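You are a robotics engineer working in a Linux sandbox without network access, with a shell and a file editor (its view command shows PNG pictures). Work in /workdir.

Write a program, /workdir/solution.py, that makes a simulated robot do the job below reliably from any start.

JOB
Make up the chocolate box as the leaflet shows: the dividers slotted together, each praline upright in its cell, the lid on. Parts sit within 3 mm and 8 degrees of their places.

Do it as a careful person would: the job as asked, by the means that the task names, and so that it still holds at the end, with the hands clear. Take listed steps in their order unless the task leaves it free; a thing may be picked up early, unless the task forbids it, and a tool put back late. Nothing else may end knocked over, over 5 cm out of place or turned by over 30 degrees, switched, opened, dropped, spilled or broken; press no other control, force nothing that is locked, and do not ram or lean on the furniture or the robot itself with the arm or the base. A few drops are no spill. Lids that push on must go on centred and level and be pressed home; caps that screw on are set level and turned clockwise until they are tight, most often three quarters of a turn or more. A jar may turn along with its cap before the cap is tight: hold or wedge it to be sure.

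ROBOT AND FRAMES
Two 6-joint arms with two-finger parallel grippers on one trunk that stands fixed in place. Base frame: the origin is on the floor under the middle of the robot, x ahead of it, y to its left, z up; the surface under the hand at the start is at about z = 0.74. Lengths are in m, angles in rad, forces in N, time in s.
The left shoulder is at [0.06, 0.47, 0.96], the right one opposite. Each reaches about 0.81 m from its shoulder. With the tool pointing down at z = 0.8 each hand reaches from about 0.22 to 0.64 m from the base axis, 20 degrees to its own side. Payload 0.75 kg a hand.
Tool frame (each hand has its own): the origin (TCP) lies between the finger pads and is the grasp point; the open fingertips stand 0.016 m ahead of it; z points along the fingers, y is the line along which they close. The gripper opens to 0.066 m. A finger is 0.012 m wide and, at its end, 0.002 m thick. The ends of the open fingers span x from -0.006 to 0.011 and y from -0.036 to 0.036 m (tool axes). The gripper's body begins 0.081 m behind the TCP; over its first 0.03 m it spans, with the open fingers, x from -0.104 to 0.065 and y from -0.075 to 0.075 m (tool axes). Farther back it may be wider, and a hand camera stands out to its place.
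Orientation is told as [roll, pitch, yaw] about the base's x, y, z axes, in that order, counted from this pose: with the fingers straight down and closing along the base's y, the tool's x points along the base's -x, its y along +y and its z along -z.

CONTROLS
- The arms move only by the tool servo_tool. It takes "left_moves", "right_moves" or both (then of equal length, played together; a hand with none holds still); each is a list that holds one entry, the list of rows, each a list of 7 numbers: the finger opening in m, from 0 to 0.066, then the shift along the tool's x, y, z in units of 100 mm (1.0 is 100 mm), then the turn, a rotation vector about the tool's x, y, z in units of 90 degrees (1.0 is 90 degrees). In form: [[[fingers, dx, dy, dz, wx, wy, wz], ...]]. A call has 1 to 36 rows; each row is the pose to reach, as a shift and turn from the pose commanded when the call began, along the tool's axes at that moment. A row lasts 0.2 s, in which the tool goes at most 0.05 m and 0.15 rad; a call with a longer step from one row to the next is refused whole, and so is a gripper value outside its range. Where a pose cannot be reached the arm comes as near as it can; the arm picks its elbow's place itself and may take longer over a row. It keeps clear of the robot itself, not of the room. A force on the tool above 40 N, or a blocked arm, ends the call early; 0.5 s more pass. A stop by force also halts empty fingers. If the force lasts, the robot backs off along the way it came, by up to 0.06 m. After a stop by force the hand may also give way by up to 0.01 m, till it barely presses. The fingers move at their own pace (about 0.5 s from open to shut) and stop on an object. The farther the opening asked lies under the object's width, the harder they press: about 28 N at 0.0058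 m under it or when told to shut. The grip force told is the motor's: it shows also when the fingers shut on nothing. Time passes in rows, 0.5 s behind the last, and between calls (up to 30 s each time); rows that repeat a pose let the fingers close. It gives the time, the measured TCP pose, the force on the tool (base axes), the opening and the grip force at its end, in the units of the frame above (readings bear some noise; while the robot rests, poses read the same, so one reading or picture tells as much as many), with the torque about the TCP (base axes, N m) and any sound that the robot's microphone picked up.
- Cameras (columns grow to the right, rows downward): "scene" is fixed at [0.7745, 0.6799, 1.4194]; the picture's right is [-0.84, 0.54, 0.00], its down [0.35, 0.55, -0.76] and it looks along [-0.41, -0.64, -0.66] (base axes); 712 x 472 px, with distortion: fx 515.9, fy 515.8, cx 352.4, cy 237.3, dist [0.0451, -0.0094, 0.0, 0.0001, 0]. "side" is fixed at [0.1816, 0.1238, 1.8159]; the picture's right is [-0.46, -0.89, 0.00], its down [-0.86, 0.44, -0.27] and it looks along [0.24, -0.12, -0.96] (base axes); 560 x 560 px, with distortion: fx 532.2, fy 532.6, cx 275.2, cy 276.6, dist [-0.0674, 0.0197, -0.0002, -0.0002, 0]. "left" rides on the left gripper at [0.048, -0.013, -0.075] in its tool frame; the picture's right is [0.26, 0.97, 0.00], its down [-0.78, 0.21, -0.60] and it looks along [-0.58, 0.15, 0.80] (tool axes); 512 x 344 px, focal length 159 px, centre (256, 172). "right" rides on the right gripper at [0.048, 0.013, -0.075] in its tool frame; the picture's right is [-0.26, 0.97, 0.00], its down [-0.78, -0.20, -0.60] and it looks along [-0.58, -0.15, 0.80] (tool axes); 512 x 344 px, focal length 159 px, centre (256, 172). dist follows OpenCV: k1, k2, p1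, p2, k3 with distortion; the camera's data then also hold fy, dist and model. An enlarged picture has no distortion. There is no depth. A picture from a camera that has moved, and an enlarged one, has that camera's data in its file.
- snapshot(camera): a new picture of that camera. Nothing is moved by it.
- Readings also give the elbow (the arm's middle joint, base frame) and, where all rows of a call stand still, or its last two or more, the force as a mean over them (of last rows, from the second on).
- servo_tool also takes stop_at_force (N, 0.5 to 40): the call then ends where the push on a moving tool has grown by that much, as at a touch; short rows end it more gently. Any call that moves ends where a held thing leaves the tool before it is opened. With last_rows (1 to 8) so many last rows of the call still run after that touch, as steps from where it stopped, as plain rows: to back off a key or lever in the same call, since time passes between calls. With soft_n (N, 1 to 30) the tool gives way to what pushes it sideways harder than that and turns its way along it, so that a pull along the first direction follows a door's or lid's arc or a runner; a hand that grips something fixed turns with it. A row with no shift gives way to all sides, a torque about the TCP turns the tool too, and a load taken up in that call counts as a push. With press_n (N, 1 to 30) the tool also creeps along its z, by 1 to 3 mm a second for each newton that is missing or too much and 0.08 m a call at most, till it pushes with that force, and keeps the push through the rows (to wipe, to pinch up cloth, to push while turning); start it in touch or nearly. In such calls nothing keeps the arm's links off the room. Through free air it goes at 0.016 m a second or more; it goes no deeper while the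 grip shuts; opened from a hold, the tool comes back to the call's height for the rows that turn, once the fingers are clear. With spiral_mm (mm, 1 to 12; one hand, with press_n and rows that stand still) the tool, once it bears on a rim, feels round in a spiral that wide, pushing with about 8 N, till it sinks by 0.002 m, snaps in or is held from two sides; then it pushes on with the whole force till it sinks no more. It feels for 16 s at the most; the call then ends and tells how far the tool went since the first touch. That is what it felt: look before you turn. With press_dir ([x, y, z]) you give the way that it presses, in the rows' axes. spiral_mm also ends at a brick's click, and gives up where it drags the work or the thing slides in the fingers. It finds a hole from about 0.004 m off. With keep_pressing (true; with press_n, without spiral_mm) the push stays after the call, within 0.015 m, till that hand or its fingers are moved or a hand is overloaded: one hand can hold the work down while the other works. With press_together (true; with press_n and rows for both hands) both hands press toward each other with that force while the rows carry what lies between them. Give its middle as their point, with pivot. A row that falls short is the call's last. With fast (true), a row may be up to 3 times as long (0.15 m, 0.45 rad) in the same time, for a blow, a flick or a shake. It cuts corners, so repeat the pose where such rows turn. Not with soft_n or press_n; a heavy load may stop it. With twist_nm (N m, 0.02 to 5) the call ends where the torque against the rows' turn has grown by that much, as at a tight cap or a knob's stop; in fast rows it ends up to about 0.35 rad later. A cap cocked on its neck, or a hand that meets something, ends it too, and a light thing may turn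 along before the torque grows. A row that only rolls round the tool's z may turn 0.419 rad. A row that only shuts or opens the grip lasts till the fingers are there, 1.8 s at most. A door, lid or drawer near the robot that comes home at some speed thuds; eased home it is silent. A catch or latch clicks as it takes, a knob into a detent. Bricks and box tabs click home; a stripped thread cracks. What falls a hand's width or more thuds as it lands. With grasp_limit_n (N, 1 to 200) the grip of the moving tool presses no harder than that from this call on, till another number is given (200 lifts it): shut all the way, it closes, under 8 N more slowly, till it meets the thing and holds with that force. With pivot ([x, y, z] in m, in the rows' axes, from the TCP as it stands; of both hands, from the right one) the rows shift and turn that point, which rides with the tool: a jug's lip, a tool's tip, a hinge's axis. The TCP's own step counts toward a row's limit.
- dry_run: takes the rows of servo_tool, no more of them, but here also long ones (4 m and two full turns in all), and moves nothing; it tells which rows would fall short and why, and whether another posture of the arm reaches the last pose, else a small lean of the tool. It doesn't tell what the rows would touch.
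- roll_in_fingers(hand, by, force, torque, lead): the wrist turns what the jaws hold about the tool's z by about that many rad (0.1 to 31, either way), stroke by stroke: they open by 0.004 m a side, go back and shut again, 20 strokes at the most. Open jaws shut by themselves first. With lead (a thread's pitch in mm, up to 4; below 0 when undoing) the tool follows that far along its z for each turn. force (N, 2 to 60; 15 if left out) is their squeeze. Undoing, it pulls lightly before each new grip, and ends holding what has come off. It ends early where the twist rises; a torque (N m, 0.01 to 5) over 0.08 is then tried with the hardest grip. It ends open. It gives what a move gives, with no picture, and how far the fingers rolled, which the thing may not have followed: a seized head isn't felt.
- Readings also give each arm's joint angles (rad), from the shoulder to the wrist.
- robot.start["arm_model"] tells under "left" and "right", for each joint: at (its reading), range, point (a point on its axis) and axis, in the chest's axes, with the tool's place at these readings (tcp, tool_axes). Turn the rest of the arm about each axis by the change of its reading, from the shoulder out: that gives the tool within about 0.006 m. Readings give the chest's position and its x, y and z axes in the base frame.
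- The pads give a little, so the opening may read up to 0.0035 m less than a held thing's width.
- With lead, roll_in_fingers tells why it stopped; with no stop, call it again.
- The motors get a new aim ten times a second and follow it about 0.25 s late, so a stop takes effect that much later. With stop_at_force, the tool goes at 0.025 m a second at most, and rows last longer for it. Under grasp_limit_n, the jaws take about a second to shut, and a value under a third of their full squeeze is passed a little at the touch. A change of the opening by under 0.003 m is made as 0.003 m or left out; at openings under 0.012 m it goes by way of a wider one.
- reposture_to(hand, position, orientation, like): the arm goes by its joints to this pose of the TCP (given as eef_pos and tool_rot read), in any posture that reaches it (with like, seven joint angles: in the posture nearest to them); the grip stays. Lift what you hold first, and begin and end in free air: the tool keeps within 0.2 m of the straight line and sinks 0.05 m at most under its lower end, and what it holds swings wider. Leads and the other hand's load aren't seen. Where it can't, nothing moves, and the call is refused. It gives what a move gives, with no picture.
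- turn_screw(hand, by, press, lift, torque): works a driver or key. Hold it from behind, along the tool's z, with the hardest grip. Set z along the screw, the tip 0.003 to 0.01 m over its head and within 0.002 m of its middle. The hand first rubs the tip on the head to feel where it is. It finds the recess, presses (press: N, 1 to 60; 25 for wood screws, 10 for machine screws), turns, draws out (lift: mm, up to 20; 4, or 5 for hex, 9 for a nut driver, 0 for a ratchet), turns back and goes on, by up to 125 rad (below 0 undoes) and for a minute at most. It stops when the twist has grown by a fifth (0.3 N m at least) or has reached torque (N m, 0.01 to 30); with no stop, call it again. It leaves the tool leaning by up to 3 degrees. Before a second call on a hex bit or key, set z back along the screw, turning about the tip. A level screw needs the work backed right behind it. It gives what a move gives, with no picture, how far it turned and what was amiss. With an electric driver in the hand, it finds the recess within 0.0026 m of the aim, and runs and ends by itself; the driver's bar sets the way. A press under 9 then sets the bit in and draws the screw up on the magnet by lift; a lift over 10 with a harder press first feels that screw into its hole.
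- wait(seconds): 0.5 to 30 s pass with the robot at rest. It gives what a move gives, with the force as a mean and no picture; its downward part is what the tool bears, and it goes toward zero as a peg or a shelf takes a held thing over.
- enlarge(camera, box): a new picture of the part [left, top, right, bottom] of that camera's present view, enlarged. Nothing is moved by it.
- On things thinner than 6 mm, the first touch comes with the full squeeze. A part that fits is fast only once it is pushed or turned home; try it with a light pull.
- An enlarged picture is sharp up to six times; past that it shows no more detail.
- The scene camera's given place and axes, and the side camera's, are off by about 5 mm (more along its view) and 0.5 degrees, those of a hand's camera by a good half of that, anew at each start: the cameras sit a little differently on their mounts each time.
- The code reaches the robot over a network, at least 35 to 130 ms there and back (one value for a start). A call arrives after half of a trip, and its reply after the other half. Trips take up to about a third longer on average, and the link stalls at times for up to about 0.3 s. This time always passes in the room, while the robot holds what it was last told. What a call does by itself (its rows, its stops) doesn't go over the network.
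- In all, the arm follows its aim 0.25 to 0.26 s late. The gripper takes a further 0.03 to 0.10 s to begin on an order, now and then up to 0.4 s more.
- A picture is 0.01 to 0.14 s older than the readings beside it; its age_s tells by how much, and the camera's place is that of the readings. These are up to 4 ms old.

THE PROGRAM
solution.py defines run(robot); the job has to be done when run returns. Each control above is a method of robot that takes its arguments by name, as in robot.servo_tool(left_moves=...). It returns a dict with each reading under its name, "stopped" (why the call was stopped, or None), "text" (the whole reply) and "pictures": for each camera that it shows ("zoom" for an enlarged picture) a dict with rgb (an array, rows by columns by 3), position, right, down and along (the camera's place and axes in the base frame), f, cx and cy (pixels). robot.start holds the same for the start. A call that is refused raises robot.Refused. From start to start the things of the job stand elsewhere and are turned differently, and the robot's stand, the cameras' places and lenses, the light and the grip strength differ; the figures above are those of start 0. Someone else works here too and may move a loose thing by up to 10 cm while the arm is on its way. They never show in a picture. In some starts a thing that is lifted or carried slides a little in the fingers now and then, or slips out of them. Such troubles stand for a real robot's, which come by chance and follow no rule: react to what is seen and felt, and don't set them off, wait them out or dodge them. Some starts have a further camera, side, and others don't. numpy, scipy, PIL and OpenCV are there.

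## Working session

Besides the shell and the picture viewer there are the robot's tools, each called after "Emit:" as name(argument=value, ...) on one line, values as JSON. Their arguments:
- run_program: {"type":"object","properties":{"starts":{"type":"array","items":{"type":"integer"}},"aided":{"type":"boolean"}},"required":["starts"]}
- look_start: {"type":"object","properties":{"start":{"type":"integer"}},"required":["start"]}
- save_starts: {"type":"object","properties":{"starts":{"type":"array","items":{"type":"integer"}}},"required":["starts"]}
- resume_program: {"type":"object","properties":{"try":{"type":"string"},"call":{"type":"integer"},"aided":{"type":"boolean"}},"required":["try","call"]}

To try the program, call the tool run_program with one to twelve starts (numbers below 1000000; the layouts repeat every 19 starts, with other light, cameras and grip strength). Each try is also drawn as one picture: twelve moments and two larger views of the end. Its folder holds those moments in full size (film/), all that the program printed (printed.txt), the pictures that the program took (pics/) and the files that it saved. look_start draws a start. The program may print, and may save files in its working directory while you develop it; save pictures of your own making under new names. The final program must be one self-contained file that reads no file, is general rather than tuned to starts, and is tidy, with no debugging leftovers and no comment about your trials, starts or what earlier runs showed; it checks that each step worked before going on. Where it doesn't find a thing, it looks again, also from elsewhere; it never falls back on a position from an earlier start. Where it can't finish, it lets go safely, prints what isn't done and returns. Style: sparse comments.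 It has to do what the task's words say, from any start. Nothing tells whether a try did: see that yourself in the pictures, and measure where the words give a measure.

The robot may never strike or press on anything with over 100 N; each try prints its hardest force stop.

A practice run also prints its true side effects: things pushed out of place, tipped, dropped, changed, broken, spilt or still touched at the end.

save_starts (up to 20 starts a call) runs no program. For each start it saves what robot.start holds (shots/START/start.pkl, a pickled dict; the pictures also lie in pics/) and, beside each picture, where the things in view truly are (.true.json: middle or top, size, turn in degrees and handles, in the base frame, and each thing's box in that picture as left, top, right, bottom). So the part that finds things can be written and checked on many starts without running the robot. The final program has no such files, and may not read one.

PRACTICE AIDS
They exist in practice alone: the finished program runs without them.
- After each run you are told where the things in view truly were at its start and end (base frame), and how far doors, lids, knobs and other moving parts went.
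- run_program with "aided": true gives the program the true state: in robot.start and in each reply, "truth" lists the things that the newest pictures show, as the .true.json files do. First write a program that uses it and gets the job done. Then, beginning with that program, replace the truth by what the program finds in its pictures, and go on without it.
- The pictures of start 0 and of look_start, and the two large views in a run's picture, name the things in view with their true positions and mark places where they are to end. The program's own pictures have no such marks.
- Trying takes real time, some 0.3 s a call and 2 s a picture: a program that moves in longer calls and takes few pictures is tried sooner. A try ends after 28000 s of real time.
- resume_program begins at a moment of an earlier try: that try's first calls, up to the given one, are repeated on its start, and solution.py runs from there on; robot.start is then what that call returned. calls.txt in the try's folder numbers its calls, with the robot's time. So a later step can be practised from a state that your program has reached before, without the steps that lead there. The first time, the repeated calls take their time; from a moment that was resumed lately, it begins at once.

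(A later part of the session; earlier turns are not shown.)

Emit:
run_program(starts=[115,116,117,118,119,120,121,122], aided=true)

```text
start 115: the program ran to its end; ended at 830 s after 757 calls; force stops 0; side effects: none; picture: runs/033_start115/film.png
truly, at the start (base frame, m): chocolate box middle [0.522, 0.037, 0.755], turned 97.0 degrees; long divider middle [0.62, 0.272, 0.756], turned -90.0 degrees; short divider middle [0.55, 0.352, 0.756], turned -90.0 degrees; short divider middle [0.551, 0.232, 0.756], turned -90.0 degrees; short divider middle [0.486, 0.222, 0.756], turned -90.0 degrees; red praline middle [0.489, -0.145, 0.75], turned 105.0 degrees; gold praline middle [0.549, -0.206, 0.756], turned -149.0 degrees; blue praline middle [0.435, -0.294, 0.757], turned 80.0 degrees; white praline middle [0.358, -0.25, 0.756], turned 101.0 degrees; blue praline middle [0.5, -0.248, 0.757], turned 15.0 degrees; white praline middle [0.557, -0.425, 0.756], turned 144.0 degrees; gold praline middle [0.415, -0.351, 0.756], turned 154.0 degrees; red praline middle [0.41, -0.233, 0.756], turned 51.0 degrees; chocolate box lid middle [0.424, 0.406, 0.765], turned -96.0 degrees; chocolate box parts board middle [0.505, 0.292, 0.746], turned -90.0 degrees; chocolate box parts board middle [0.507, -0.302, 0.743], turned -89.0 degrees
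truly, at the end (base frame, m): chocolate box middle [0.365, 0.043, 0.755], turned 88.0 degrees; long divider middle [0.366, 0.043, 0.753], turned -93.0 degrees; short divider middle [0.366, 0.043, 0.753], turned 178.0 degrees; short divider middle [0.368, 0.083, 0.753], turned 177.0 degrees; short divider middle [0.364, 0.002, 0.753], turned 177.0 degrees; red praline middle [0.344, -0.013, 0.753], turned 103.0 degrees; gold praline middle [0.345, 0.026, 0.753], turned -152.0 degrees; blue praline middle [0.35, 0.105, 0.754], turned 149.0 degrees; white praline middle [0.386, -0.017, 0.753], turned 118.0 degrees; blue praline middle [0.381, 0.02, 0.754], turned 26.0 degrees; white praline middle [0.341, 0.062, 0.753], turned -120.0 degrees; gold praline middle [0.386, 0.06, 0.753], turned -165.0 degrees; red praline middle [0.388, 0.104, 0.753], turned 73.0 degrees; chocolate box lid middle [0.427, 0.406, 0.765], turned -96.0 degrees; chocolate box parts board middle [0.507, -0.302, 0.743], turned -89.0 degrees; chocolate box parts board middle [0.508, 0.292, 0.746], turned -90.0 degrees
Stopped: the left arm was stopped: stopped in row 1 (left hand): the held thing left the tool; the commanded pose is now the measured one. Not done: checking the filling, the lid.

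start 116: the program ran to its end; ended at 889 s after 751 calls; force stops 0; side effects: none; picture: runs/033_start116/film.png
truly, at the start (base frame, m): chocolate box middle [0.465, 0.044, 0.755], turned -91.0 degrees; long divider middle [0.55, 0.292, 0.756], turned -90.0 degrees; short divider middle [0.48, 0.372, 0.756], turned -90.0 degrees; short divider middle [0.479, 0.252, 0.756], turned -90.0 degrees; short divider middle [0.414, 0.243, 0.756], turned -90.0 degrees; red praline middle [0.318, -0.335, 0.756], turned 123.0 degrees; gold praline middle [0.449, -0.388, 0.753], turned -113.0 degrees; blue praline middle [0.52, -0.281, 0.757], turned -40.0 degrees; white praline middle [0.332, -0.274, 0.756], turned 103.0 degrees; blue praline middle [0.396, -0.355, 0.757], turned -33.0 degrees; white praline middle [0.313, -0.232, 0.756], turned -174.0 degrees; gold praline middle [0.435, -0.196, 0.756], turned -34.0 degrees; red praline middle [0.586, -0.277, 0.756], turned 94.0 degrees; chocolate box lid middle [0.312, 0.249, 0.764], turned 93.0 degrees; chocolate box parts board middle [0.448, -0.24, 0.743], turned -90.0 degrees; chocolate box parts board middle [0.435, 0.313, 0.746], turned -90.0 degrees
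truly, at the end (base frame, m): chocolate box middle [0.309, 0.034, 0.755], turned -91.0 degrees; long divider middle [0.309, 0.034, 0.754], turned -90.0 degrees; short divider middle [0.309, 0.034, 0.753], turned 179.0 degrees; short divider middle [0.309, -0.006, 0.753], turned 179.0 degrees; short divider middle [0.309, 0.074, 0.754], turned 179.0 degrees; red praline middle [0.328, 0.093, 0.753], turned -166.0 degrees; gold praline middle [0.29, 0.012, 0.753], turned -152.0 degrees; blue praline middle [0.294, 0.096, 0.754], turned 31.0 degrees; white praline middle [0.325, -0.024, 0.753], turned 118.0 degrees; blue praline middle [0.328, 0.018, 0.754], turned -21.0 degrees; white praline middle [0.287, 0.052, 0.753], turned -175.0 degrees; gold praline middle [0.327, 0.056, 0.753], turned -21.0 degrees; red praline middle [0.291, -0.025, 0.753], turned 151.0 degrees; chocolate box lid middle [0.316, 0.248, 0.764], turned 92.0 degrees; chocolate box parts board middle [0.443, 0.312, 0.746], turned -90.0 degrees; chocolate box parts board middle [0.448, -0.24, 0.743], turned -90.0 degrees
Stopped: the left arm was stopped: stopped in row 1 (left hand): the held thing left the tool; the commanded pose is now the measured one. Not done: checking the filling, the lid.

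start 117: the program ran to its end; ended at 954 s after 806 calls; force stops 0; side effects: none; picture: runs/033_start117/film.png
truly, at the start (base frame, m): chocolate box middle [0.515, 0.122, 0.755], turned 157.0 degrees; long divider middle [0.574, 0.383, 0.756], turned -86.0 degrees; short divider middle [0.498, 0.457, 0.756], turned -86.0 degrees; short divider middle [0.507, 0.338, 0.756], turned -86.0 degrees; short divider middle [0.443, 0.323, 0.756], turned -86.0 degrees; red praline middle [0.27, -0.236, 0.751], turned 93.0 degrees; gold praline middle [0.491, -0.261, 0.756], turned 99.0 degrees; blue praline middle [0.329, -0.06, 0.757], turned -133.0 degrees; white praline middle [0.466, -0.023, 0.75], turned -46.0 degrees; blue praline middle [0.56, -0.239, 0.757], turned 115.0 degrees; white praline middle [0.394, -0.108, 0.756], turned 106.0 degrees; gold praline middle [0.41, -0.236, 0.756], turned -143.0 degrees; red praline middle [0.367, -0.323, 0.756], turned 58.0 degrees; chocolate box lid middle [0.36, 0.387, 0.765], turned -86.0 degrees; chocolate box parts board middle [0.451, -0.198, 0.743], turned -95.0 degrees
truly, at the end (base frame, m): chocolate box middle [0.359, 0.065, 0.755], turned 149.0 degrees; long divider middle [0.359, 0.065, 0.753], turned -31.0 degrees; short divider middle [0.359, 0.065, 0.754], turned 59.0 degrees; short divider middle [0.324, 0.085, 0.753], turned 60.0 degrees; short divider middle [0.393, 0.044, 0.753], turned 60.0 degrees; red praline middle [0.4, 0.016, 0.753], turned 82.0 degrees; gold praline middle [0.362, 0.035, 0.753], turned 78.0 degrees; blue praline middle [0.383, 0.071, 0.754], turned -135.0 degrees; white praline middle [0.333, 0.056, 0.753], turned 14.0 degrees; blue praline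 middle [0.296, 0.076, 0.754], turned 176.0 degrees; white praline middle [0.419, 0.055, 0.753], turned 107.0 degrees; gold praline middle [0.35, 0.094, 0.753], turned -113.0 degrees; red praline middle [0.316, 0.115, 0.753], turned 85.0 degrees; chocolate box lid middle [0.36, 0.387, 0.765], turned -86.0 degrees; chocolate box parts board middle [0.459, 0.394, 0.746], turned -86.0 degrees; chocolate box parts board middle [0.451, -0.198, 0.743], turned -95.0 degrees
Stopped: the left arm was stopped: stopped in row 1 (left hand): the held thing left the tool; the commanded pose is now the measured one. Not done: checking the filling, the lid.

start 118: the program ran to its end; ended at 790 s after 698 calls; force stops 0; side effects: none; picture: runs/033_start118/film.png
truly, at the start (base frame, m): chocolate box middle [0.498, 0.15, 0.755], turned 138.0 degrees; long divider middle [0.539, 0.391, 0.756], turned -93.0 degrees; short divider middle [0.473, 0.474, 0.756], turned -93.0 degrees; short divider middle [0.467, 0.354, 0.756], turned -93.0 degrees; short divider middle [0.402, 0.348, 0.756], turned -93.0 degrees; red praline middle [0.33, -0.011, 0.756], turned 171.0 degrees; gold praline middle [0.404, -0.213, 0.756], turned -50.0 degrees; blue praline middle [0.594, -0.226, 0.757], turned 154.0 degrees; white praline middle [0.414, -0.277, 0.756], turned -54.0 degrees; blue praline middle [0.459, -0.21, 0.757], turned -151.0 degrees; white praline middle [0.39, -0.005, 0.756], turned 64.0 degrees; gold praline middle [0.595, -0.165, 0.756], turned 29.0 degrees; red praline middle [0.544, -0.14, 0.756], turned 108.0 degrees; chocolate box lid middle [0.363, 0.488, 0.765], turned -29.0 degrees; chocolate box parts board middle [0.459, -0.148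, 0.743], turned -97.0 degrees; chocolate box parts board middle [0.425, 0.417, 0.746], turned -93.0 degrees
truly, at the end (base frame, m): chocolate box middle [0.377, 0.088, 0.755], turned 146.0 degrees; long divider middle [0.376, 0.088, 0.753], turned -35.0 degrees; short divider middle [0.377, 0.088, 0.753], turned -124.0 degrees; short divider middle [0.41, 0.065, 0.753], turned 56.0 degrees; short divider middle [0.343, 0.111, 0.753], turned 56.0 degrees; red praline middle [0.339, 0.138, 0.753], turned -171.0 degrees; gold praline middle [0.375, 0.118, 0.753], turned -7.0 degrees; blue praline middle [0.314, 0.102, 0.754], turned -164.0 degrees; white praline middle [0.346, 0.087, 0.753], turned -27.0 degrees; blue praline middle [0.401, 0.096, 0.754], turned -138.0 degrees; white praline middle [0.439, 0.074, 0.753], turned 47.0 degrees; gold praline middle [0.377, 0.061, 0.753], turned 56.0 degrees; red praline middle [0.418, 0.038, 0.753], turned 119.0 degrees; chocolate box lid middle [0.359, 0.488, 0.765], turned -29.0 degrees; chocolate box parts board middle [0.421, 0.417, 0.746], turned -93.0 degrees; chocolate box parts board middle [0.459, -0.148, 0.743], turned -97.0 degrees
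Stopped: the left arm was stopped: stopped in row 1 (left hand): the held thing left the tool; the commanded pose is now the measured one. Not done: checking the filling, the lid.

start 119: the program ran to its end; ended at 888 s after 758 calls; force stops 0; side effects: none; picture: runs/033_start119/film.png
truly, at the start (base frame, m): chocolate box middle [0.491, 0.096, 0.755], turned -26.0 degrees; long divider middle [0.571, 0.342, 0.756], turned -87.0 degrees; short divider middle [0.497, 0.417, 0.756], turned -87.0 degrees; short divider middle [0.504, 0.298, 0.756], turned -87.0 degrees; short divider middle [0.44, 0.284, 0.756], turned -87.0 degrees; red praline middle [0.36, -0.317, 0.756], turned -16.0 degrees; gold praline middle [0.561, -0.235, 0.756], turned -120.0 degrees; blue praline middle [0.465, -0.129, 0.757], turned 67.0 degrees; white praline middle [0.597, -0.032, 0.75], turned 165.0 degrees; blue praline middle [0.448, -0.336, 0.757], turned 11.0 degrees; white praline middle [0.573, -0.172, 0.756], turned 21.0 degrees; gold praline middle [0.467, -0.278, 0.756], turned -116.0 degrees; red praline middle [0.3, -0.324, 0.756], turned -123.0 degrees; chocolate box lid middle [0.374, 0.418, 0.765], turned -174.0 degrees; chocolate box parts board middle [0.443, -0.208, 0.743], turned -91.0 degrees
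truly, at the end (base frame, m): chocolate box middle [0.312, 0.024, 0.755], turned -92.0 degrees; long divider middle [0.312, 0.024, 0.753], turned -92.0 degrees; short divider middle [0.312, 0.024, 0.754], turned 178.0 degrees; short divider middle [0.311, -0.016, 0.754], turned 178.0 degrees; short divider middle [0.313, 0.064, 0.753], turned 175.0 degrees; red praline middle [0.29, -0.041, 0.753], turned -2.0 degrees; gold praline middle [0.29, 0.008, 0.753], turned -107.0 degrees; blue praline middle [0.294, 0.081, 0.754], turned 126.0 degrees; white praline middle [0.291, 0.048, 0.753], turned -166.0 degrees; blue praline middle [0.33, 0.002, 0.754], turned 43.0 degrees; white praline middle [0.329, -0.035, 0.753], turned 47.0 degrees; gold praline middle [0.336, 0.046, 0.753], turned -105.0 degrees; red praline middle [0.332, 0.083, 0.753], turned -70.0 degrees; chocolate box lid middle [0.374, 0.418, 0.765], turned -174.0 degrees; chocolate box parts board middle [0.456, 0.355, 0.746], turned -87.0 degrees; chocolate box parts board middle [0.443, -0.208, 0.743], turned -91.0 degrees
Stopped: the left arm was stopped: stopped in row 2 (left hand): the held thing left the tool; the commanded pose is now the measured one. Not done: checking the filling, the lid.

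start 120: the program ran to its end; ended at 971 s after 785 calls; force stops 0; side effects: none; picture: runs/033_start120/film.png
truly, at the start (base frame, m): chocolate box middle [0.502, 0.14, 0.755], turned -114.0 degrees; long divider middle [0.613, 0.37, 0.756], turned -90.0 degrees; short divider middle [0.543, 0.45, 0.756], turned -90.0 degrees; short divider middle [0.543, 0.33, 0.756], turned -90.0 degrees; short divider middle [0.478, 0.32, 0.756], turned -90.0 degrees; red praline middle [0.537, -0.17, 0.756], turned 89.0 degrees; gold praline middle [0.356, -0.039, 0.753], turned -109.0 degrees; blue praline middle [0.339, -0.269, 0.755], turned 108.0 degrees; white praline middle [0.6, -0.213, 0.756], turned -158.0 degrees; blue praline middle [0.362, -0.186, 0.757], turned -68.0 degrees; white praline middle [0.46, -0.158, 0.756], turned -105.0 degrees; gold praline middle [0.659, -0.154, 0.753], turned 170.0 degrees; red praline middle [0.483, -0.337, 0.754], turned -6.0 degrees; chocolate box lid middle [0.399, 0.379, 0.765], turned 91.0 degrees; chocolate box parts board middle [0.498, -0.19, 0.743], turned -90.0 degrees; chocolate box parts board middle [0.498, 0.39, 0.746], turned -90.0 degrees
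truly, at the end (base frame, m): chocolate box middle [0.406, 0.076, 0.755], turned -33.0 degrees; long divider middle [0.406, 0.076, 0.753], turned -33.0 degrees; short divider middle [0.406, 0.076, 0.753], turned 57.0 degrees; short divider middle [0.44, 0.054, 0.753], turned 57.0 degrees; short divider middle [0.372, 0.097, 0.753], turned 57.0 degrees; red praline middle [0.365, 0.127, 0.753], turned 131.0 degrees; gold praline middle [0.4, 0.103, 0.753], turned -167.0 degrees; blue praline middle [0.346, 0.088, 0.754], turned 175.0 degrees; white praline middle [0.383, 0.069, 0.753], turned -131.0 degrees; blue praline middle [0.43, 0.085, 0.754], turned -47.0 degrees; white praline middle [0.467, 0.056, 0.753], turned -108.0 degrees; gold praline middle [0.41, 0.051, 0.753], turned -153.0 degrees; red praline middle [0.446, 0.028, 0.753], turned -56.0 degrees; chocolate box lid middle [0.395, 0.379, 0.765], turned 91.0 degrees; chocolate box parts board middle [0.494, 0.39, 0.746], turned -90.0 degrees; chocolate box parts board middle [0.498, -0.19, 0.743], turned -90.0 degrees
Stopped: the left arm was stopped: stopped in row 2 (left hand): the held thing left the tool; the commanded pose is now the measured one. Not done: checking the filling, the lid.

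start 121: the program ran to its end; ended at 962 s after 794 calls; force stops 0; side effects: none; picture: runs/033_start121/film.png
truly, at the start (base frame, m): chocolate box middle [0.497, 0.159, 0.755], turned -170.0 degrees; long divider middle [0.563, 0.4, 0.756], turned -89.0 degrees; short divider middle [0.492, 0.48, 0.756], turned -89.0 degrees; short divider middle [0.493, 0.36, 0.756], turned -89.0 degrees; short divider middle [0.428, 0.349, 0.756], turned -89.0 degrees; red praline middle [0.461, -0.217, 0.756], turned -42.0 degrees; gold praline middle [0.275, -0.088, 0.752], turned 93.0 degrees; blue praline middle [0.625, -0.021, 0.75], turned -8.0 degrees; white praline middle [0.558, -0.093, 0.756], turned 44.0 degrees; blue praline middle [0.404, -0.15, 0.757], turned -157.0 degrees; white praline middle [0.518, -0.24, 0.756], turned -8.0 degrees; gold praline middle [0.303, -0.133, 0.756], turned -149.0 degrees; red praline middle [0.486, -0.09, 0.756], turned -13.0 degrees; chocolate box lid middle [0.323, 0.502, 0.764], turned 88.0 degrees; chocolate box parts board middle [0.45, -0.163, 0.743], turned -87.0 degrees
truly, at the end (base frame, m): chocolate box middle [0.359, 0.07, 0.755], turned 150.0 degrees; long divider middle [0.359, 0.07, 0.753], turned -31.0 degrees; short divider middle [0.359, 0.069, 0.753], turned 59.0 degrees; short divider middle [0.393, 0.049, 0.753], turned 60.0 degrees; short divider middle [0.325, 0.09, 0.753], turned 59.0 degrees; red praline middle [0.4, 0.022, 0.753], turned -38.0 degrees; gold praline middle [0.369, 0.041, 0.753], turned -171.0 degrees; blue praline middle [0.295, 0.078, 0.754], turned -28.0 degrees; white praline middle [0.423, 0.058, 0.753], turned 60.0 degrees; blue praline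 middle [0.388, 0.079, 0.754], turned -141.0 degrees; white praline middle [0.333, 0.061, 0.753], turned 29.0 degrees; gold praline middle [0.353, 0.094, 0.753], turned -165.0 degrees; red praline middle [0.315, 0.117, 0.753], turned 14.0 degrees; chocolate box lid middle [0.32, 0.503, 0.764], turned 87.0 degrees; chocolate box parts board middle [0.444, 0.419, 0.746], turned -90.0 degrees; chocolate box parts board middle [0.448, -0.166, 0.743], turned -87.0 degrees
Stopped: the left arm was stopped: stopped in row 2 (left hand): the held thing left the tool; the commanded pose is now the measured one. Not done: checking the filling, the lid.

start 122: the program ran to its end; ended at 849 s after 742 calls; force stops 0; side effects: none; picture: runs/033_start122/film.png
truly, at the start (base frame, m): chocolate box middle [0.507, 0.097, 0.755], turned -91.0 degrees; long divider middle [0.557, 0.42, 0.756], turned -80.0 degrees; short divider middle [0.475, 0.487, 0.756], turned -80.0 degrees; short divider middle [0.495, 0.368, 0.756], turned -80.0 degrees; short divider middle [0.433, 0.348, 0.756], turned -80.0 degrees; red praline middle [0.596, -0.017, 0.754], turned 32.0 degrees; gold praline middle [0.523, -0.171, 0.756], turned 20.0 degrees; blue praline middle [0.292, -0.057, 0.757], turned 137.0 degrees; white praline middle [0.322, -0.096, 0.756], turned -87.0 degrees; blue praline middle [0.568, -0.212, 0.757], turned 167.0 degrees; white praline middle [0.325, -0.231, 0.756], turned 178.0 degrees; gold praline middle [0.366, -0.046, 0.756], turned -95.0 degrees; red praline middle [0.393, -0.205, 0.756], turned 65.0 degrees; chocolate box lid middle [0.364, 0.332, 0.765], turned 91.0 degrees; chocolate box parts board middle [0.453, -0.168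, 0.743], turned -83.0 degrees; chocolate box parts board middle [0.441, 0.42, 0.746], turned -80.0 degrees
truly, at the end (base frame, m): chocolate box middle [0.359, 0.07, 0.755], turned -31.0 degrees; long divider middle [0.358, 0.071, 0.753], turned -31.0 degrees; short divider middle [0.358, 0.07, 0.753], turned 59.0 degrees; short divider middle [0.324, 0.09, 0.754], turned 59.0 degrees; short divider middle [0.393, 0.051, 0.753], turned 59.0 degrees; red praline middle [0.399, 0.026, 0.753], turned 8.0 degrees; gold praline middle [0.365, 0.046, 0.753], turned 49.0 degrees; blue praline middle [0.383, 0.074, 0.754], turned 121.0 degrees; white praline middle [0.335, 0.061, 0.753], turned -88.0 degrees; blue praline middle [0.3, 0.085, 0.754], turned -134.0 degrees; white praline middle [0.418, 0.056, 0.753], turned 161.0 degrees; gold praline middle [0.352, 0.095, 0.753], turned -97.0 degrees; red praline middle [0.318, 0.12, 0.753], turned 105.0 degrees; chocolate box lid middle [0.365, 0.333, 0.765], turned 91.0 degrees; chocolate box parts board middle [0.444, 0.421, 0.746], turned -80.0 degrees; chocolate box parts board middle [0.453, -0.168, 0.743], turned -83.0 degrees
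Stopped: the left arm was stopped: stopped in row 1 (left hand): the held thing left the tool; the commanded pose is now the measured one. Not done: checking the filling, the lid.
```

```bash
cd /workdir && for s in 115 116 119; do echo == $s; sed -n '/STEP checking/,$p' runs/033_start$s/log.txt | grep -v 'watch\|fit: hand\|SQUARE' | cut -c1-220 | head -42; done; python3 dev/n1.py 033 | cut -c1-230
```

```text
== 115
STEP checking the filling 456.9
 CELL 1 181 182 [ 60. -20.] [4.1  3.11 0.12] 0.64 93 ('TRUE', ([3.7, 3.4], 0), [0, 0, 0])
 CELL 2 181 182 [ 20. -20.] [-0.9  -0.27  0.04] 0.35 47 ('TRUE', ([-1.3, 0.7], 0), [0, 0, 0])
 CELL 3 181 182 [-20. -20.] [0.41 2.66 0.05] 0.59 96 ('TRUE', ([0.6, 3.3], 0), [0, 0, 0])
 CELL 4 181 182 [-60. -20.] [ 1.03 -3.08  0.19] 0.51 74 ('TRUE', ([1.8, -3.2], 0), [0, 0, 0])
 CELL 3 181 182 [60. 20.] [ 3.14 -2.23  0.06] 0.54 96 ('TRUE', ([2.4, -1.6], 0), [0, 0, 0])
 CELL 4 181 182 [20. 20.] [-2.02  4.79  0.31] 0.46 61 ('TRUE', ([-1.9, 4.7], 0), [0, 0, 0])
 CELL 2 181 182 [-20.  20.] [ 1.82 -0.08  0.02] 0.34 44 ('TRUE', ([2.2, 0.3], 0), [0, 0, 0])
 CELL 1 181 182 [-60.  20.] [ 3.34 -0.65 -0.5 ] 0.69 98 ('TRUE', ([3.2, -1.1], 0), [0, 0, 0])
     trim 0 True [ 0.5 -0.5  0.1  0.1] [ 0.5 -0.5  0.1] [ 0.5 -0.5  0.1]
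  nudge at [ 4.76  3.11 18.36] [ 0.04  0.68 -0.14] 24.0 [ 2.5 -2.1  4.5]
     trim 2 True [-0.2 -0.7 -0.  -0.2] [-0.2 -0.8 -0. ] [-0.2 -0.7  0.1]
  nudge at [4.42 2.51 6.51] [0.61 0.3  0.  ] 24.0 [-2.5  2.4 -3.1]
STOP left stopped in row 2 (left hand): the held thing left the tool; the commanded pose is now the measured one [-2.9  4.1 -0.9] 758.1 <[379.5 100.6 779.2] [-129.5 -124.8    0. ]>
anchor left [-0.  -0.1 -0.4  0.   0.2 -0.1] [[0.0, 0.2, -0.5, 0.2, 0.1, -0.1], [-0.2, 0.1, -0.0, -0.1, 0.2, -0.3]] None
 CELL 1 190 191 [ 60. -20.] [ 2.4   0.24 -0.08] 0.62 99 ('TRUE', ([2.8, 0.3], 0), [0, 0, -1])
 CELL 2 190 191 [ 20. -20.] [-0.93 -0.28  0.03] 0.35 48 ('TRUE', ([-1.3, 0.7], 0), [0, 0, -1])
 CELL 3 190 191 [-20. -20.] [-0.02  2.56 -0.19] 0.58 97 ('TRUE', ([0.6, 3.3], 0), [0, 0, -1])
 CELL 4 190 191 [-60. -20.] [ 1.   -2.97  0.26] 0.49 73 ('TRUE', ([1.8, -3.2], 0), [0, 0, -1])
 CELL 3 190 191 [60. 20.] [ 3.15 -2.22  0.02] 0.5 90 ('TRUE', ([2.4, -1.7], 0), [0, 0, -1])
 CELL 4 190 191 [20. 20.] [-1.99  4.86  0.29] 0.46 61 ('TRUE', ([-1.9, 4.7], 0), [0, 0, -1])
 CELL 2 190 191 [-20.  20.] [ 1.96 -0.18  0.  ] 0.35 45 ('TRUE', ([2.2, 0.3], 0), [0, 0, -1])
 CELL 1 190 191 [-60.  20.] [ 3.17 -0.47 -0.36] 0.61 86 ('TRUE', ([3.3, -1.1], 0), [0, 0, -1])
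     trim 2 True [ 0.  -0.6  0.7 -0.1] [ 0.  -0.6  0.7] [ 0.3 -0.6  0.8]
  nudge at [ 2.79 -0.13 16.8 ] [ 0.39  0.4  -0.7 ] 25.8 [-3.9  5.2 -1.2]
     trim 3 True [-1.1 -0.2  0.5 -0. ] [-1.1 -0.4  0.5] [1.8 0.1 1.7]
  nudge at [ 1.78 -0.67  5.  ] [ 0.89 -0.66 -0.5 ] 25.8 [-1.   1.7 -1.8]
STOP left stopped in row 1 (left hand): the held thing left the tool; the commanded pose is now the measured one [ 3.  -2.7 -0.1] 787.9 <[379.9 100.1 778. ] [129.6 124.4  -0.4]>
anchor left [-0.  -0.1  0.  -0.  -0.1 -0.1] [[0.1, -0.0, -0.0, 0.2, -0.0, 0.1], [-0.1, -0.1, 0.0, -0.1, -0.2, -0.2]] None
 CELL 1 199 200 [ 60. -20.] [ 1.97  0.69 -0.03] 0.61 92 ('TRUE', ([2.0, 0.9], 0), [1, 0, 0])
 CELL 2 199 200 [ 20. -20.] [-1.04 -0.27  0.02] 0.33 42 ('TRUE', ([-2.0, -0.2], 0), [1, 0, 0])
 CELL 3 199 200 [-20. -20.] [-0.04  2.67 -0.25] 0.6 96 ('TRUE', ([-0.3, 4.0], 0), [1, 0, 0])
 CELL 4 199 200 [-60. -20.] [ 0.92 -2.91  0.31] 0.47 71 ('TRUE', ([1.0, -2.8], 0), [1, 0, 0])
 CELL 3 199 200 [60. 20.] [ 3.05 -2.27  0.12] 0.54 97 ('TRUE', ([1.2, -2.1], 0), [1, 0, 0])
 CELL 4 199 200 [20. 20.] [-2.    4.78  0.26] 0.5 73 ('TRUE', ([-3.1, 4.8], 0), [1, 0, 0])
 CELL 2 199 200 [-20.  20.] [ 2.07 -0.23 -0.01] 0.38 49 ('TRUE', ([2.0, 0.2], 0), [1, 0, 0])
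 CELL 1 199 200 [-60.  20.] [ 3.41 -0.69 -0.43] 0.7 101 ('TRUE', ([3.0, -0.6], 0), [1, 0, 0])
     trim 3 True [ 0.3 -0.   0.9  0.1] [ 0.3 -1.  -0.3] [ 0.6 -0.   0.9]
  nudge at [ 0.25  2.84 14.6 ] [-0.14  0.26 -0.9 ] 25.6 [ 2.8 -4.7 -1.3]
     trim 3 False [-1.   0.4 -2.   0.1] [-1.   0.4 -2. ] [ 1.3  0.5 -0.1]
  nudge at [-1.05  2.4   5.54] [ 0.23 -1.03  2.04] 25.6 [-1.   2.5 -0.7]
STOP left stopped in row 1 (left hand): the held thing left the tool; the commanded pose is now the measured one [ 7.6 -9.4  0.1] 818.9 <[378.9  19.2 781.7] [  4.5 179.7  -0.6]>
== 116
STEP checking the filling 538.6
 CELL 1 193 194 [ 60. -20.] [-4.86  4.    0.02] 0.72 92 ('TRUE', ([-3.8, 3.7], 0), [0, 1, 1])
 CELL 2 193 194 [ 20. -20.] [ 1.95  2.21 -0.05] 0.51 65 ('TRUE', ([2.2, 2.3], 0), [0, 1, 1])
 CELL 3 193 194 [-20. -20.] [ 4.49 -0.21  0.01] 0.59 111 ('TRUE', ([5.3, -0.2], 0), [0, 1, 1])
 CELL 4 193 194 [-60. -20.] [1.98 3.05 0.14] 0.39 48 ('TRUE', ([3.2, 2.3], 0), [0, 1, 1])
 CELL 3 193 194 [60. 20.] [ 2.14 -3.59 -0.08] 0.45 76 ('TRUE', ([2.8, -4.2], 0), [0, 1, 1])
 CELL 4 193 194 [20. 20.] [-2.44  1.85 -0.09] 0.5 68 ('TRUE', ([-2.3, 1.2], 0), [0, 1, 1])
 CELL 2 193 194 [-20.  20.] [-2.61 -1.14 -0.08] 0.37 42 ('TRUE', ([-2.2, -1.3], 0), [0, 1, 1])
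 CELL 1 193 194 [-60.  20.] [ 0.19 -2.43 -0.48] 0.69 108 ('TRUE', ([0.8, -2.8], 0), [0, 1, 1])
     trim 3 True [-0.6 -0.6  0.5  0.2] [-0.6 -0.6 -2.3] [ 1.8 -0.1  1.1]
  nudge at [-4.99  3.19 18.99] [ 0.81 -0.16 -0.51] 21.8 [ 4.5 -5.7 -1. ]
     trim 3 True [-0.1 -0.9  0.5 -0.1] [-0.2 -1.   0.5] [ 0.  -0.7  0.6]
  nudge at [-4.41  3.26  7.  ] [ 0.74  0.44 -0.5 ] 21.8 [ 2.2 -2.7 -0.4]
STOP left stopped in row 2 (left hand): the held thing left the tool; the commanded pose is now the measured one [-3.2  4.4  1.7] 821.2 <[325.3  91.1 779.9] [128.1 125.9   0.1]>
anchor left [-0.  -0.  -0.1  0.1  0.1 -0.1] [[-0.1, -0.2, 0.3, 0.2, 0.3, -0.2], [-0.2, -0.1, 0.1, -0.1, -0.3, -0.2]] None
 CELL 1 202 203 [ 60. -20.] [-3.36  1.37  0.01] 0.66 88 ('TRUE', ([-2.7, 0.8], 0), [0, 1, 1])
 CELL 2 202 203 [ 20. -20.] [ 1.69  2.33 -0.03] 0.55 70 ('TRUE', ([2.3, 2.3], 0), [0, 1, 1])
 CELL 3 202 203 [-20. -20.] [ 3.89 -0.11 -0.09] 0.52 97 ('TRUE', ([5.3, -0.2], 0), [0, 1, 1])
 CELL 4 202 203 [-60. -20.] [2.06 3.09 0.14] 0.45 54 ('TRUE', ([3.3, 2.2], 0), [0, 1, 1])
 CELL 3 202 203 [60. 20.] [ 2.18 -3.63 -0.16] 0.52 88 ('TRUE', ([2.8, -4.1], 0), [0, 1, 1])
 CELL 4 202 203 [20. 20.] [-2.47  1.83 -0.05] 0.51 70 ('TRUE', ([-2.3, 1.3], 0), [0, 1, 1])
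 CELL 2 202 203 [-20.  20.] [-1.62 -1.31 -0.07] 0.41 48 ('TRUE', ([-2.3, -2.3], 0), [0, 1, 1])
 CELL 1 202 203 [-60.  20.] [ 0.13 -2.39 -0.29] 0.69 108 ('TRUE', ([0.7, -2.9], 0), [0, 1, 1])
     trim 0 True [ 0.1  0.1  0.3 -0.1] [0.1 0.1 0.3] [0.1 0.1 0.3]
  nudge at [-3.32  1.53 15.67] [-0.17  0.02 -0.33] 25.9 [ 1.2 -1.8  3. ]
     trim 0 True [ 0.   0.   0.4 -0.2] [0.  0.  0.4] [0.  0.  0.4]
  nudge at [-3.38  1.41  3.57] [-0.04 -0.02 -0.43] 25.5 [-1.6  1.   6.8]
STOP left stopped in row 2 (left hand): the held thing left the tool; the commanded pose is now the measured one [ 2.5 -2.7  0.8] 849.6 <[324.9  90.5 777.1] [128.1 126.    0. ]>
anchor left [-0.  -0.1 -0.1  0.1  0.  -0. ] [[-0.0, 0.1, -0.1, 0.2, -0.0, -0.1], [-0.1, -0.1, 0.1, -0.1, -0.1, -0.2]] None
 CELL 1 211 212 [ 60. -20.] [-2.58  0.48 -0.  ] 0.66 90 ('TRUE', ([-2.6, 0.1], 0), [0, 1, 0])
 CELL 2 211 212 [ 20. -20.] [ 1.77  2.36 -0.07] 0.53 66 ('TRUE', ([2.3, 2.4], 0), [0, 1, 0])
 CELL 3 211 212 [-20. -20.] [ 4.12  0.57 -0.01] 0.59 108 ('TRUE', ([4.4, 0.7], 0), [0, 1, 0])
 CELL 4 211 212 [-60. -20.] [2.03 3.12 0.18] 0.48 59 ('TRUE', ([2.3, 2.9], 0), [0, 1, 0])
 CELL 3 211 212 [60. 20.] [ 2.45 -3.86 -0.18] 0.48 81 ('TRUE', ([1.7, -3.8], 0), [0, 1, 0])
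 CELL 4 211 212 [20. 20.] [-2.48  1.82 -0.1 ] 0.52 71 ('TRUE', ([-2.4, 2.3], 0), [0, 1, 0])
 CELL 2 211 212 [-20.  20.] [-2.96 -1.08 -0.06] 0.37 40 ('TRUE', ([-2.4, -1.4], 0), [0, 1, 0])
 CELL 1 211 212 [-60.  20.] [ 0.21 -2.47 -0.47] 0.7 107 ('TRUE', ([0.7, -3.1], 0), [0, 1, 0])
     trim 4 True [ 0.   0.4 -0.6  0.2] [-0.7  0.3 -1.2] [0.6 1.  0.2]
  nudge at [-2.77  0.79 17.64] [-0.32 -0.22  0.64] 24.1 [-2.3  3.8  3.4]
     trim 0 True [-0.2  0.4 -0.3 -0.1] [-0.2  0.4 -0.3] [-0.2  0.4 -0.3]
  nudge at [-2.93  0.7   5.3 ] [-0.23 -0.35  0.3 ] 24.1 [ 0.9 -1.   3.5]
STOP left stopped in row 1 (left hand): the held thing left the tool; the commanded pose is now the measured one [-1.5  1.8 -0.8] 878.9 <[325.   90.7 778.3] [-128.4 -126.1   -0. ]>
== 119
STEP checking the filling 427.3
 CELL 1 177 178 [ 60. -20.] [ 5.2   0.72 -0.05] 0.61 104 ('TRUE', ([4.3, 0.1], 0), [0, 0, 0])
 CELL 2 177 178 [ 20. -20.] [ 0.25 -4.53  0.01] 0.42 60 ('TRUE', ([0.4, -4.7], 0), [0, 0, 0])
 CELL 3 177 178 [-20. -20.] [-3.89 -0.84 -0.16] 0.62 95 ('TRUE', ([-3.7, -0.4], 0), [0, 0, 0])
 CELL 4 177 178 [-60. -20.] [1.57 2.03 0.31] 0.46 59 ('TRUE', ([1.3, 1.0], 0), [0, 0, 0])
 CELL 3 177 178 [60. 20.] [-1.86  0.14  0.05] 0.44 69 ('TRUE', ([-3.3, -0.0], 0), [0, 0, 0])
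 CELL 4 177 178 [20. 20.] [ 3.67  1.02 -0.18] 0.55 92 ('TRUE', ([2.6, 1.4], 0), [0, 0, 0])
 CELL 2 177 178 [-20.  20.] [ 3.05  1.66 -0.17] 0.44 60 ('TRUE', ([2.6, 1.7], 0), [0, 0, 0])
 CELL 1 177 178 [-60.  20.] [-4.74  0.34 -0.27] 0.71 89 ('TRUE', ([-5.3, -0.1], 0), [0, 0, 0])
     trim 2 True [-0.4 -0.1  0.6 -0.3] [-0.6 -0.2  0.5] [ 0.7 -0.1  1.3]
  nudge at [ 4.97  0.44 16.38] [ 0.26 -0.26 -0.62] 24.4 [ 1.4 -2.  -1.2]
     trim 2 True [ 0.2  0.1  0.8 -0.1] [-0.4 -0.   0.8] [0.4 0.1 1.3]
  nudge at [5.34 0.93 4.2 ] [-0.21  0.15 -0.8 ] 24.4 [ 0.2 -0.1 -6.1]
     trim 9 True [-1.  -0.7 -0.9 -0.6] [-1.4 -1.1 -1.2] [-0.9 -0.7 -0.9]
  nudge at [-0.44 -1.14  6.92] [ 1.13 -0.46  0.92] 17.9 [-5.5  7.7  8. ]
  NUDGE 1 [ 60. -20.] [ 5.2   0.72 -0.  ] -90 5.0 24.6 20.2 4.0 [-1.61 -1.08  6.08] 4.6 21.0 0.1
     trim 10 True [ 0.4 -0.8 -0.4 -0. ] [-1.1 -0.8 -0.4] [0.8 1.4 0.3]
  nudge at [ 1.05 -4.94 18.95] [0.44 0.8  0.44] 26.9 [-5.2  6.  -1.2]
     trim 1 True [-0.3 -0.2 -0.8 -0.1] [-1.3 -0.7 -0.8] [-0.3 -0.2 -0.2]
  nudge at [ 0.17 -4.89  7.33] [ 0.36 -0.09  0.83] 26.9 [-5.6  7.8 -1.3]
STOP left stopped in row 1 (left hand): the held thing left the tool; the commanded pose is now the measured one [-1.1  2.   1. ] 781.4 <[337.5  49.3 779.8] [  -2.3 -179.8    0.5]>
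anchor left [ 0.  -0.3  0.1 -0.1 -0.1  0.1] [[0.1, -0.3, 0.4, 0.2, 0.1, -0.1], [-0.0, -0.5, 0.3, -0.1, -0.2, -0.3]] None
 CELL 1 187 188 [ 60. -20.] [ 1.6   1.67 -0.07] 0.68 104 ('TRUE', ([1.5, 0.5], 0), [-1, -1, -1])
 CELL 2 187 188 [ 20. -20.] [ 0.6  -4.15 -0.01] 0.43 61 ('TRUE', ([0.6, -4.5], 0), [-1, -1, -1])
 CELL 3 187 188 [-20. -20.] [-3.93 -0.75 -0.03] 0.58 89 ('TRUE', ([-4.5, -0.6], 0), [-1, -1, -1])
 CELL 4 187 188 [-60. -20.] [1.25 2.13 0.42] 0.5 63 ('TRUE', ([1.4, 1.6], 0), [-1, -1, -1])
 CELL 3 187 188 [60. 20.] [-2.18  0.45  0.09] 0.48 75 ('TRUE', ([-3.5, -0.6], 0), [-1, -1, -1])
 CELL 4 187 188 [20. 20.] [ 3.54  1.05 -0.17] 0.52 87 ('TRUE', ([2.5, 0.6], 0), [-1, -1, -1])
 CELL 2 187 188 [-20.  20.] [ 2.97  1.66 -0.18] 0.47 63 ('TRUE', ([3.5, 0.6], 0), [-1, -1, -1])
 CELL 1 187 188 [-60.  20.] [-4.84  0.32 -0.29] 0.61 77 ('TRUE', ([-5.5, 0.4], 0), [-1, -1, -1])
     trim 4 True [-0.1  0.6 -0.3  0.3] [-0.7  0.3 -1.6] [-0.1  0.6 -0.3]
  nudge at [ 1.2   2.05 16.82] [-0.41 -0.4   0.32] 25.8 [ 2.2 -3.6 -0.7]
     trim 0 True [0.3 0.2 0.3 0.1] [0.3 0.2 0.3] [0.3 0.2 0.3]
  nudge at [1.7  1.98 4.22] [-0.31  0.11 -0.28] 25.8 [-3.8  2.8  3.4]
     trim 0 True [ 0.1  0.6 -0.6  0.3] [ 0.1  0.6 -0.6] [ 0.1  0.6 -0.6]
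  nudge at [-0.29  0.5   6.11] [-0.51 -0.27  0.61] 18.5 [-2.5  4.4  5.5]
  NUDGE 1 [ 60. -20.] [ 1.6   1.67 -0.  ] -90 4.5 25.0 21.8 5.2 [-0.39  0.7   6.12] 4.1 21.6 0.1
     trim 2 True [-0.   0.1 -0.5  0.1] [-0.   0.1 -0.5] [ 0.1  1.2 -0.5]
  nudge at [ 0.5  -4.05 19.52] [-0.1  -0.07  0.52] 26.6 [-1.4  2.3 -1.7]
     trim 0 True [ 0.1 -0.4 -0.2 -0.1] [ 0.1 -0.4 -0.2] [ 0.1 -0.4 -0.2]
  nudge at [ 0.88 -4.44  7.2 ] [0.3  0.27 0.2 ] 26.6 [-0.6  0.8  3.7]
STOP left stopped in row 2 (left hand): the held thing left the tool; the commanded pose is now the measured one [ 5.1 -7.3  2.1] 824.4 <[332.7  47.4 779.7] [  3.4 179.8  -0.6]>
115 END [2.2 2.  4.  3.  2.4 5.7 2.  3.1] [6.1 3.3 6.  4.7 5.4 5.  3.8 7. ] rounds 3 squared 0
116 END [2.6 3.3 4.5 3.7 4.2 3.3 2.8 3.2] [6.6 5.3 5.9 4.8 4.8 5.2 3.7 7. ] rounds 3 squared 0
117 END [4.1 3.2 3.4 4.7 2.6 2.4 4.8 1.9] [6.8 5.6 5.4 5.5 5.9 5.2 4.2 6.3] rounds 3 squared 0
118 END [1.9 5.1 4.4 2.7 2.7 5.7 4.6 3.1] [7.9 5.6 5.1 5.9 4.4 5.5 4.6 7.5] rounds 3 squared 0
119 c 1 (60.0, -20.0) true [4.3 0.1] seen [5.2 0.7] -> [1.5 0.5] [1.6 1.7] tilt 0.0 yaw -90.0 h 5.0 gap [24.6, 20.2, 4.0] hand [-1.6 -1.1] dz [-0.6 -0.8  0.9] shorts [-1.0, -1.0, -1.0] 
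119 c 1 (60.0, -20.0) true [1.5 0.5] seen [1.6 1.7] -> [-0.3  1.2] [0.5 2. ] tilt 0.0 yaw -90.0 h 4.5 gap [25.0, 21.8, 5.2] hand [-0.4  0.7] dz [ 0.4  0.8  0.3 -0.3  0.6] shorts [0.0, 0.0, 0.0] 
119 END [1.2 3.7 4.3 1.9 3.7 2.3 3.5 5.8] [6.7 4.4 6.5 4.7 4.6 5.5 4.1 6.5] rounds 3 squared 0
120 END [3.1 2.8 4.6 3.6 4.2 4.7 4.2 2.5] [7.3 5.  5.7 5.8 5.7 4.4 3.1 6.6] rounds 3 squared 0
121 END [1.5 4.8 2.5 3.3 5.6 2.3 3.3 0.8] [6.6 4.1 4.6 4.9 5.3 3.8 3.8 7.6] rounds 3 squared 0
122 END [3.1 2.4 4.6 2.8 3.1 4.  3.9 4.2] [7.7 5.1 5.  5.5 5.3 4.7 4.9 6.8] rounds 3 squared 0
1 48 48 sd [0.55 0.52] max [1.35 1.49] share [0.54 0.61 0.68] | nudges [2.94 1.41 2.17]
2 48 32 sd [0.41 0.61] max [0.83 1.26] share [0.3  0.33 0.42] | nudges [nan nan nan]
3 48 48 sd [0.7  0.77] max [1.85 1.94] share [0.44 0.45 0.54] | nudges [nan nan nan]
4 48 46 sd [0.53 0.5 ] max [1.24 1.2 ] share [0.38 0.42 0.51] | nudges [nan nan nan]/workdir/dev/n1.py:22: RuntimeWarning: Mean of empty slice.
  e=E[(E[:,0]==c)]; g=e[e[:,3]>.4]; print(c,len(e),len(g),'sd',g[:,1:3].std(0),'max',np.abs(g[:,1:3]).max(0),'share',np.percentile(e[:,3],[0,5,50]),'| nudges',N[N[:,0]==c,1:].mean(0) if len(N) else '')
numpy/_core/_methods.py:136: RuntimeWarning: invalid value encountered in divide
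  ret = um.true_divide(
```

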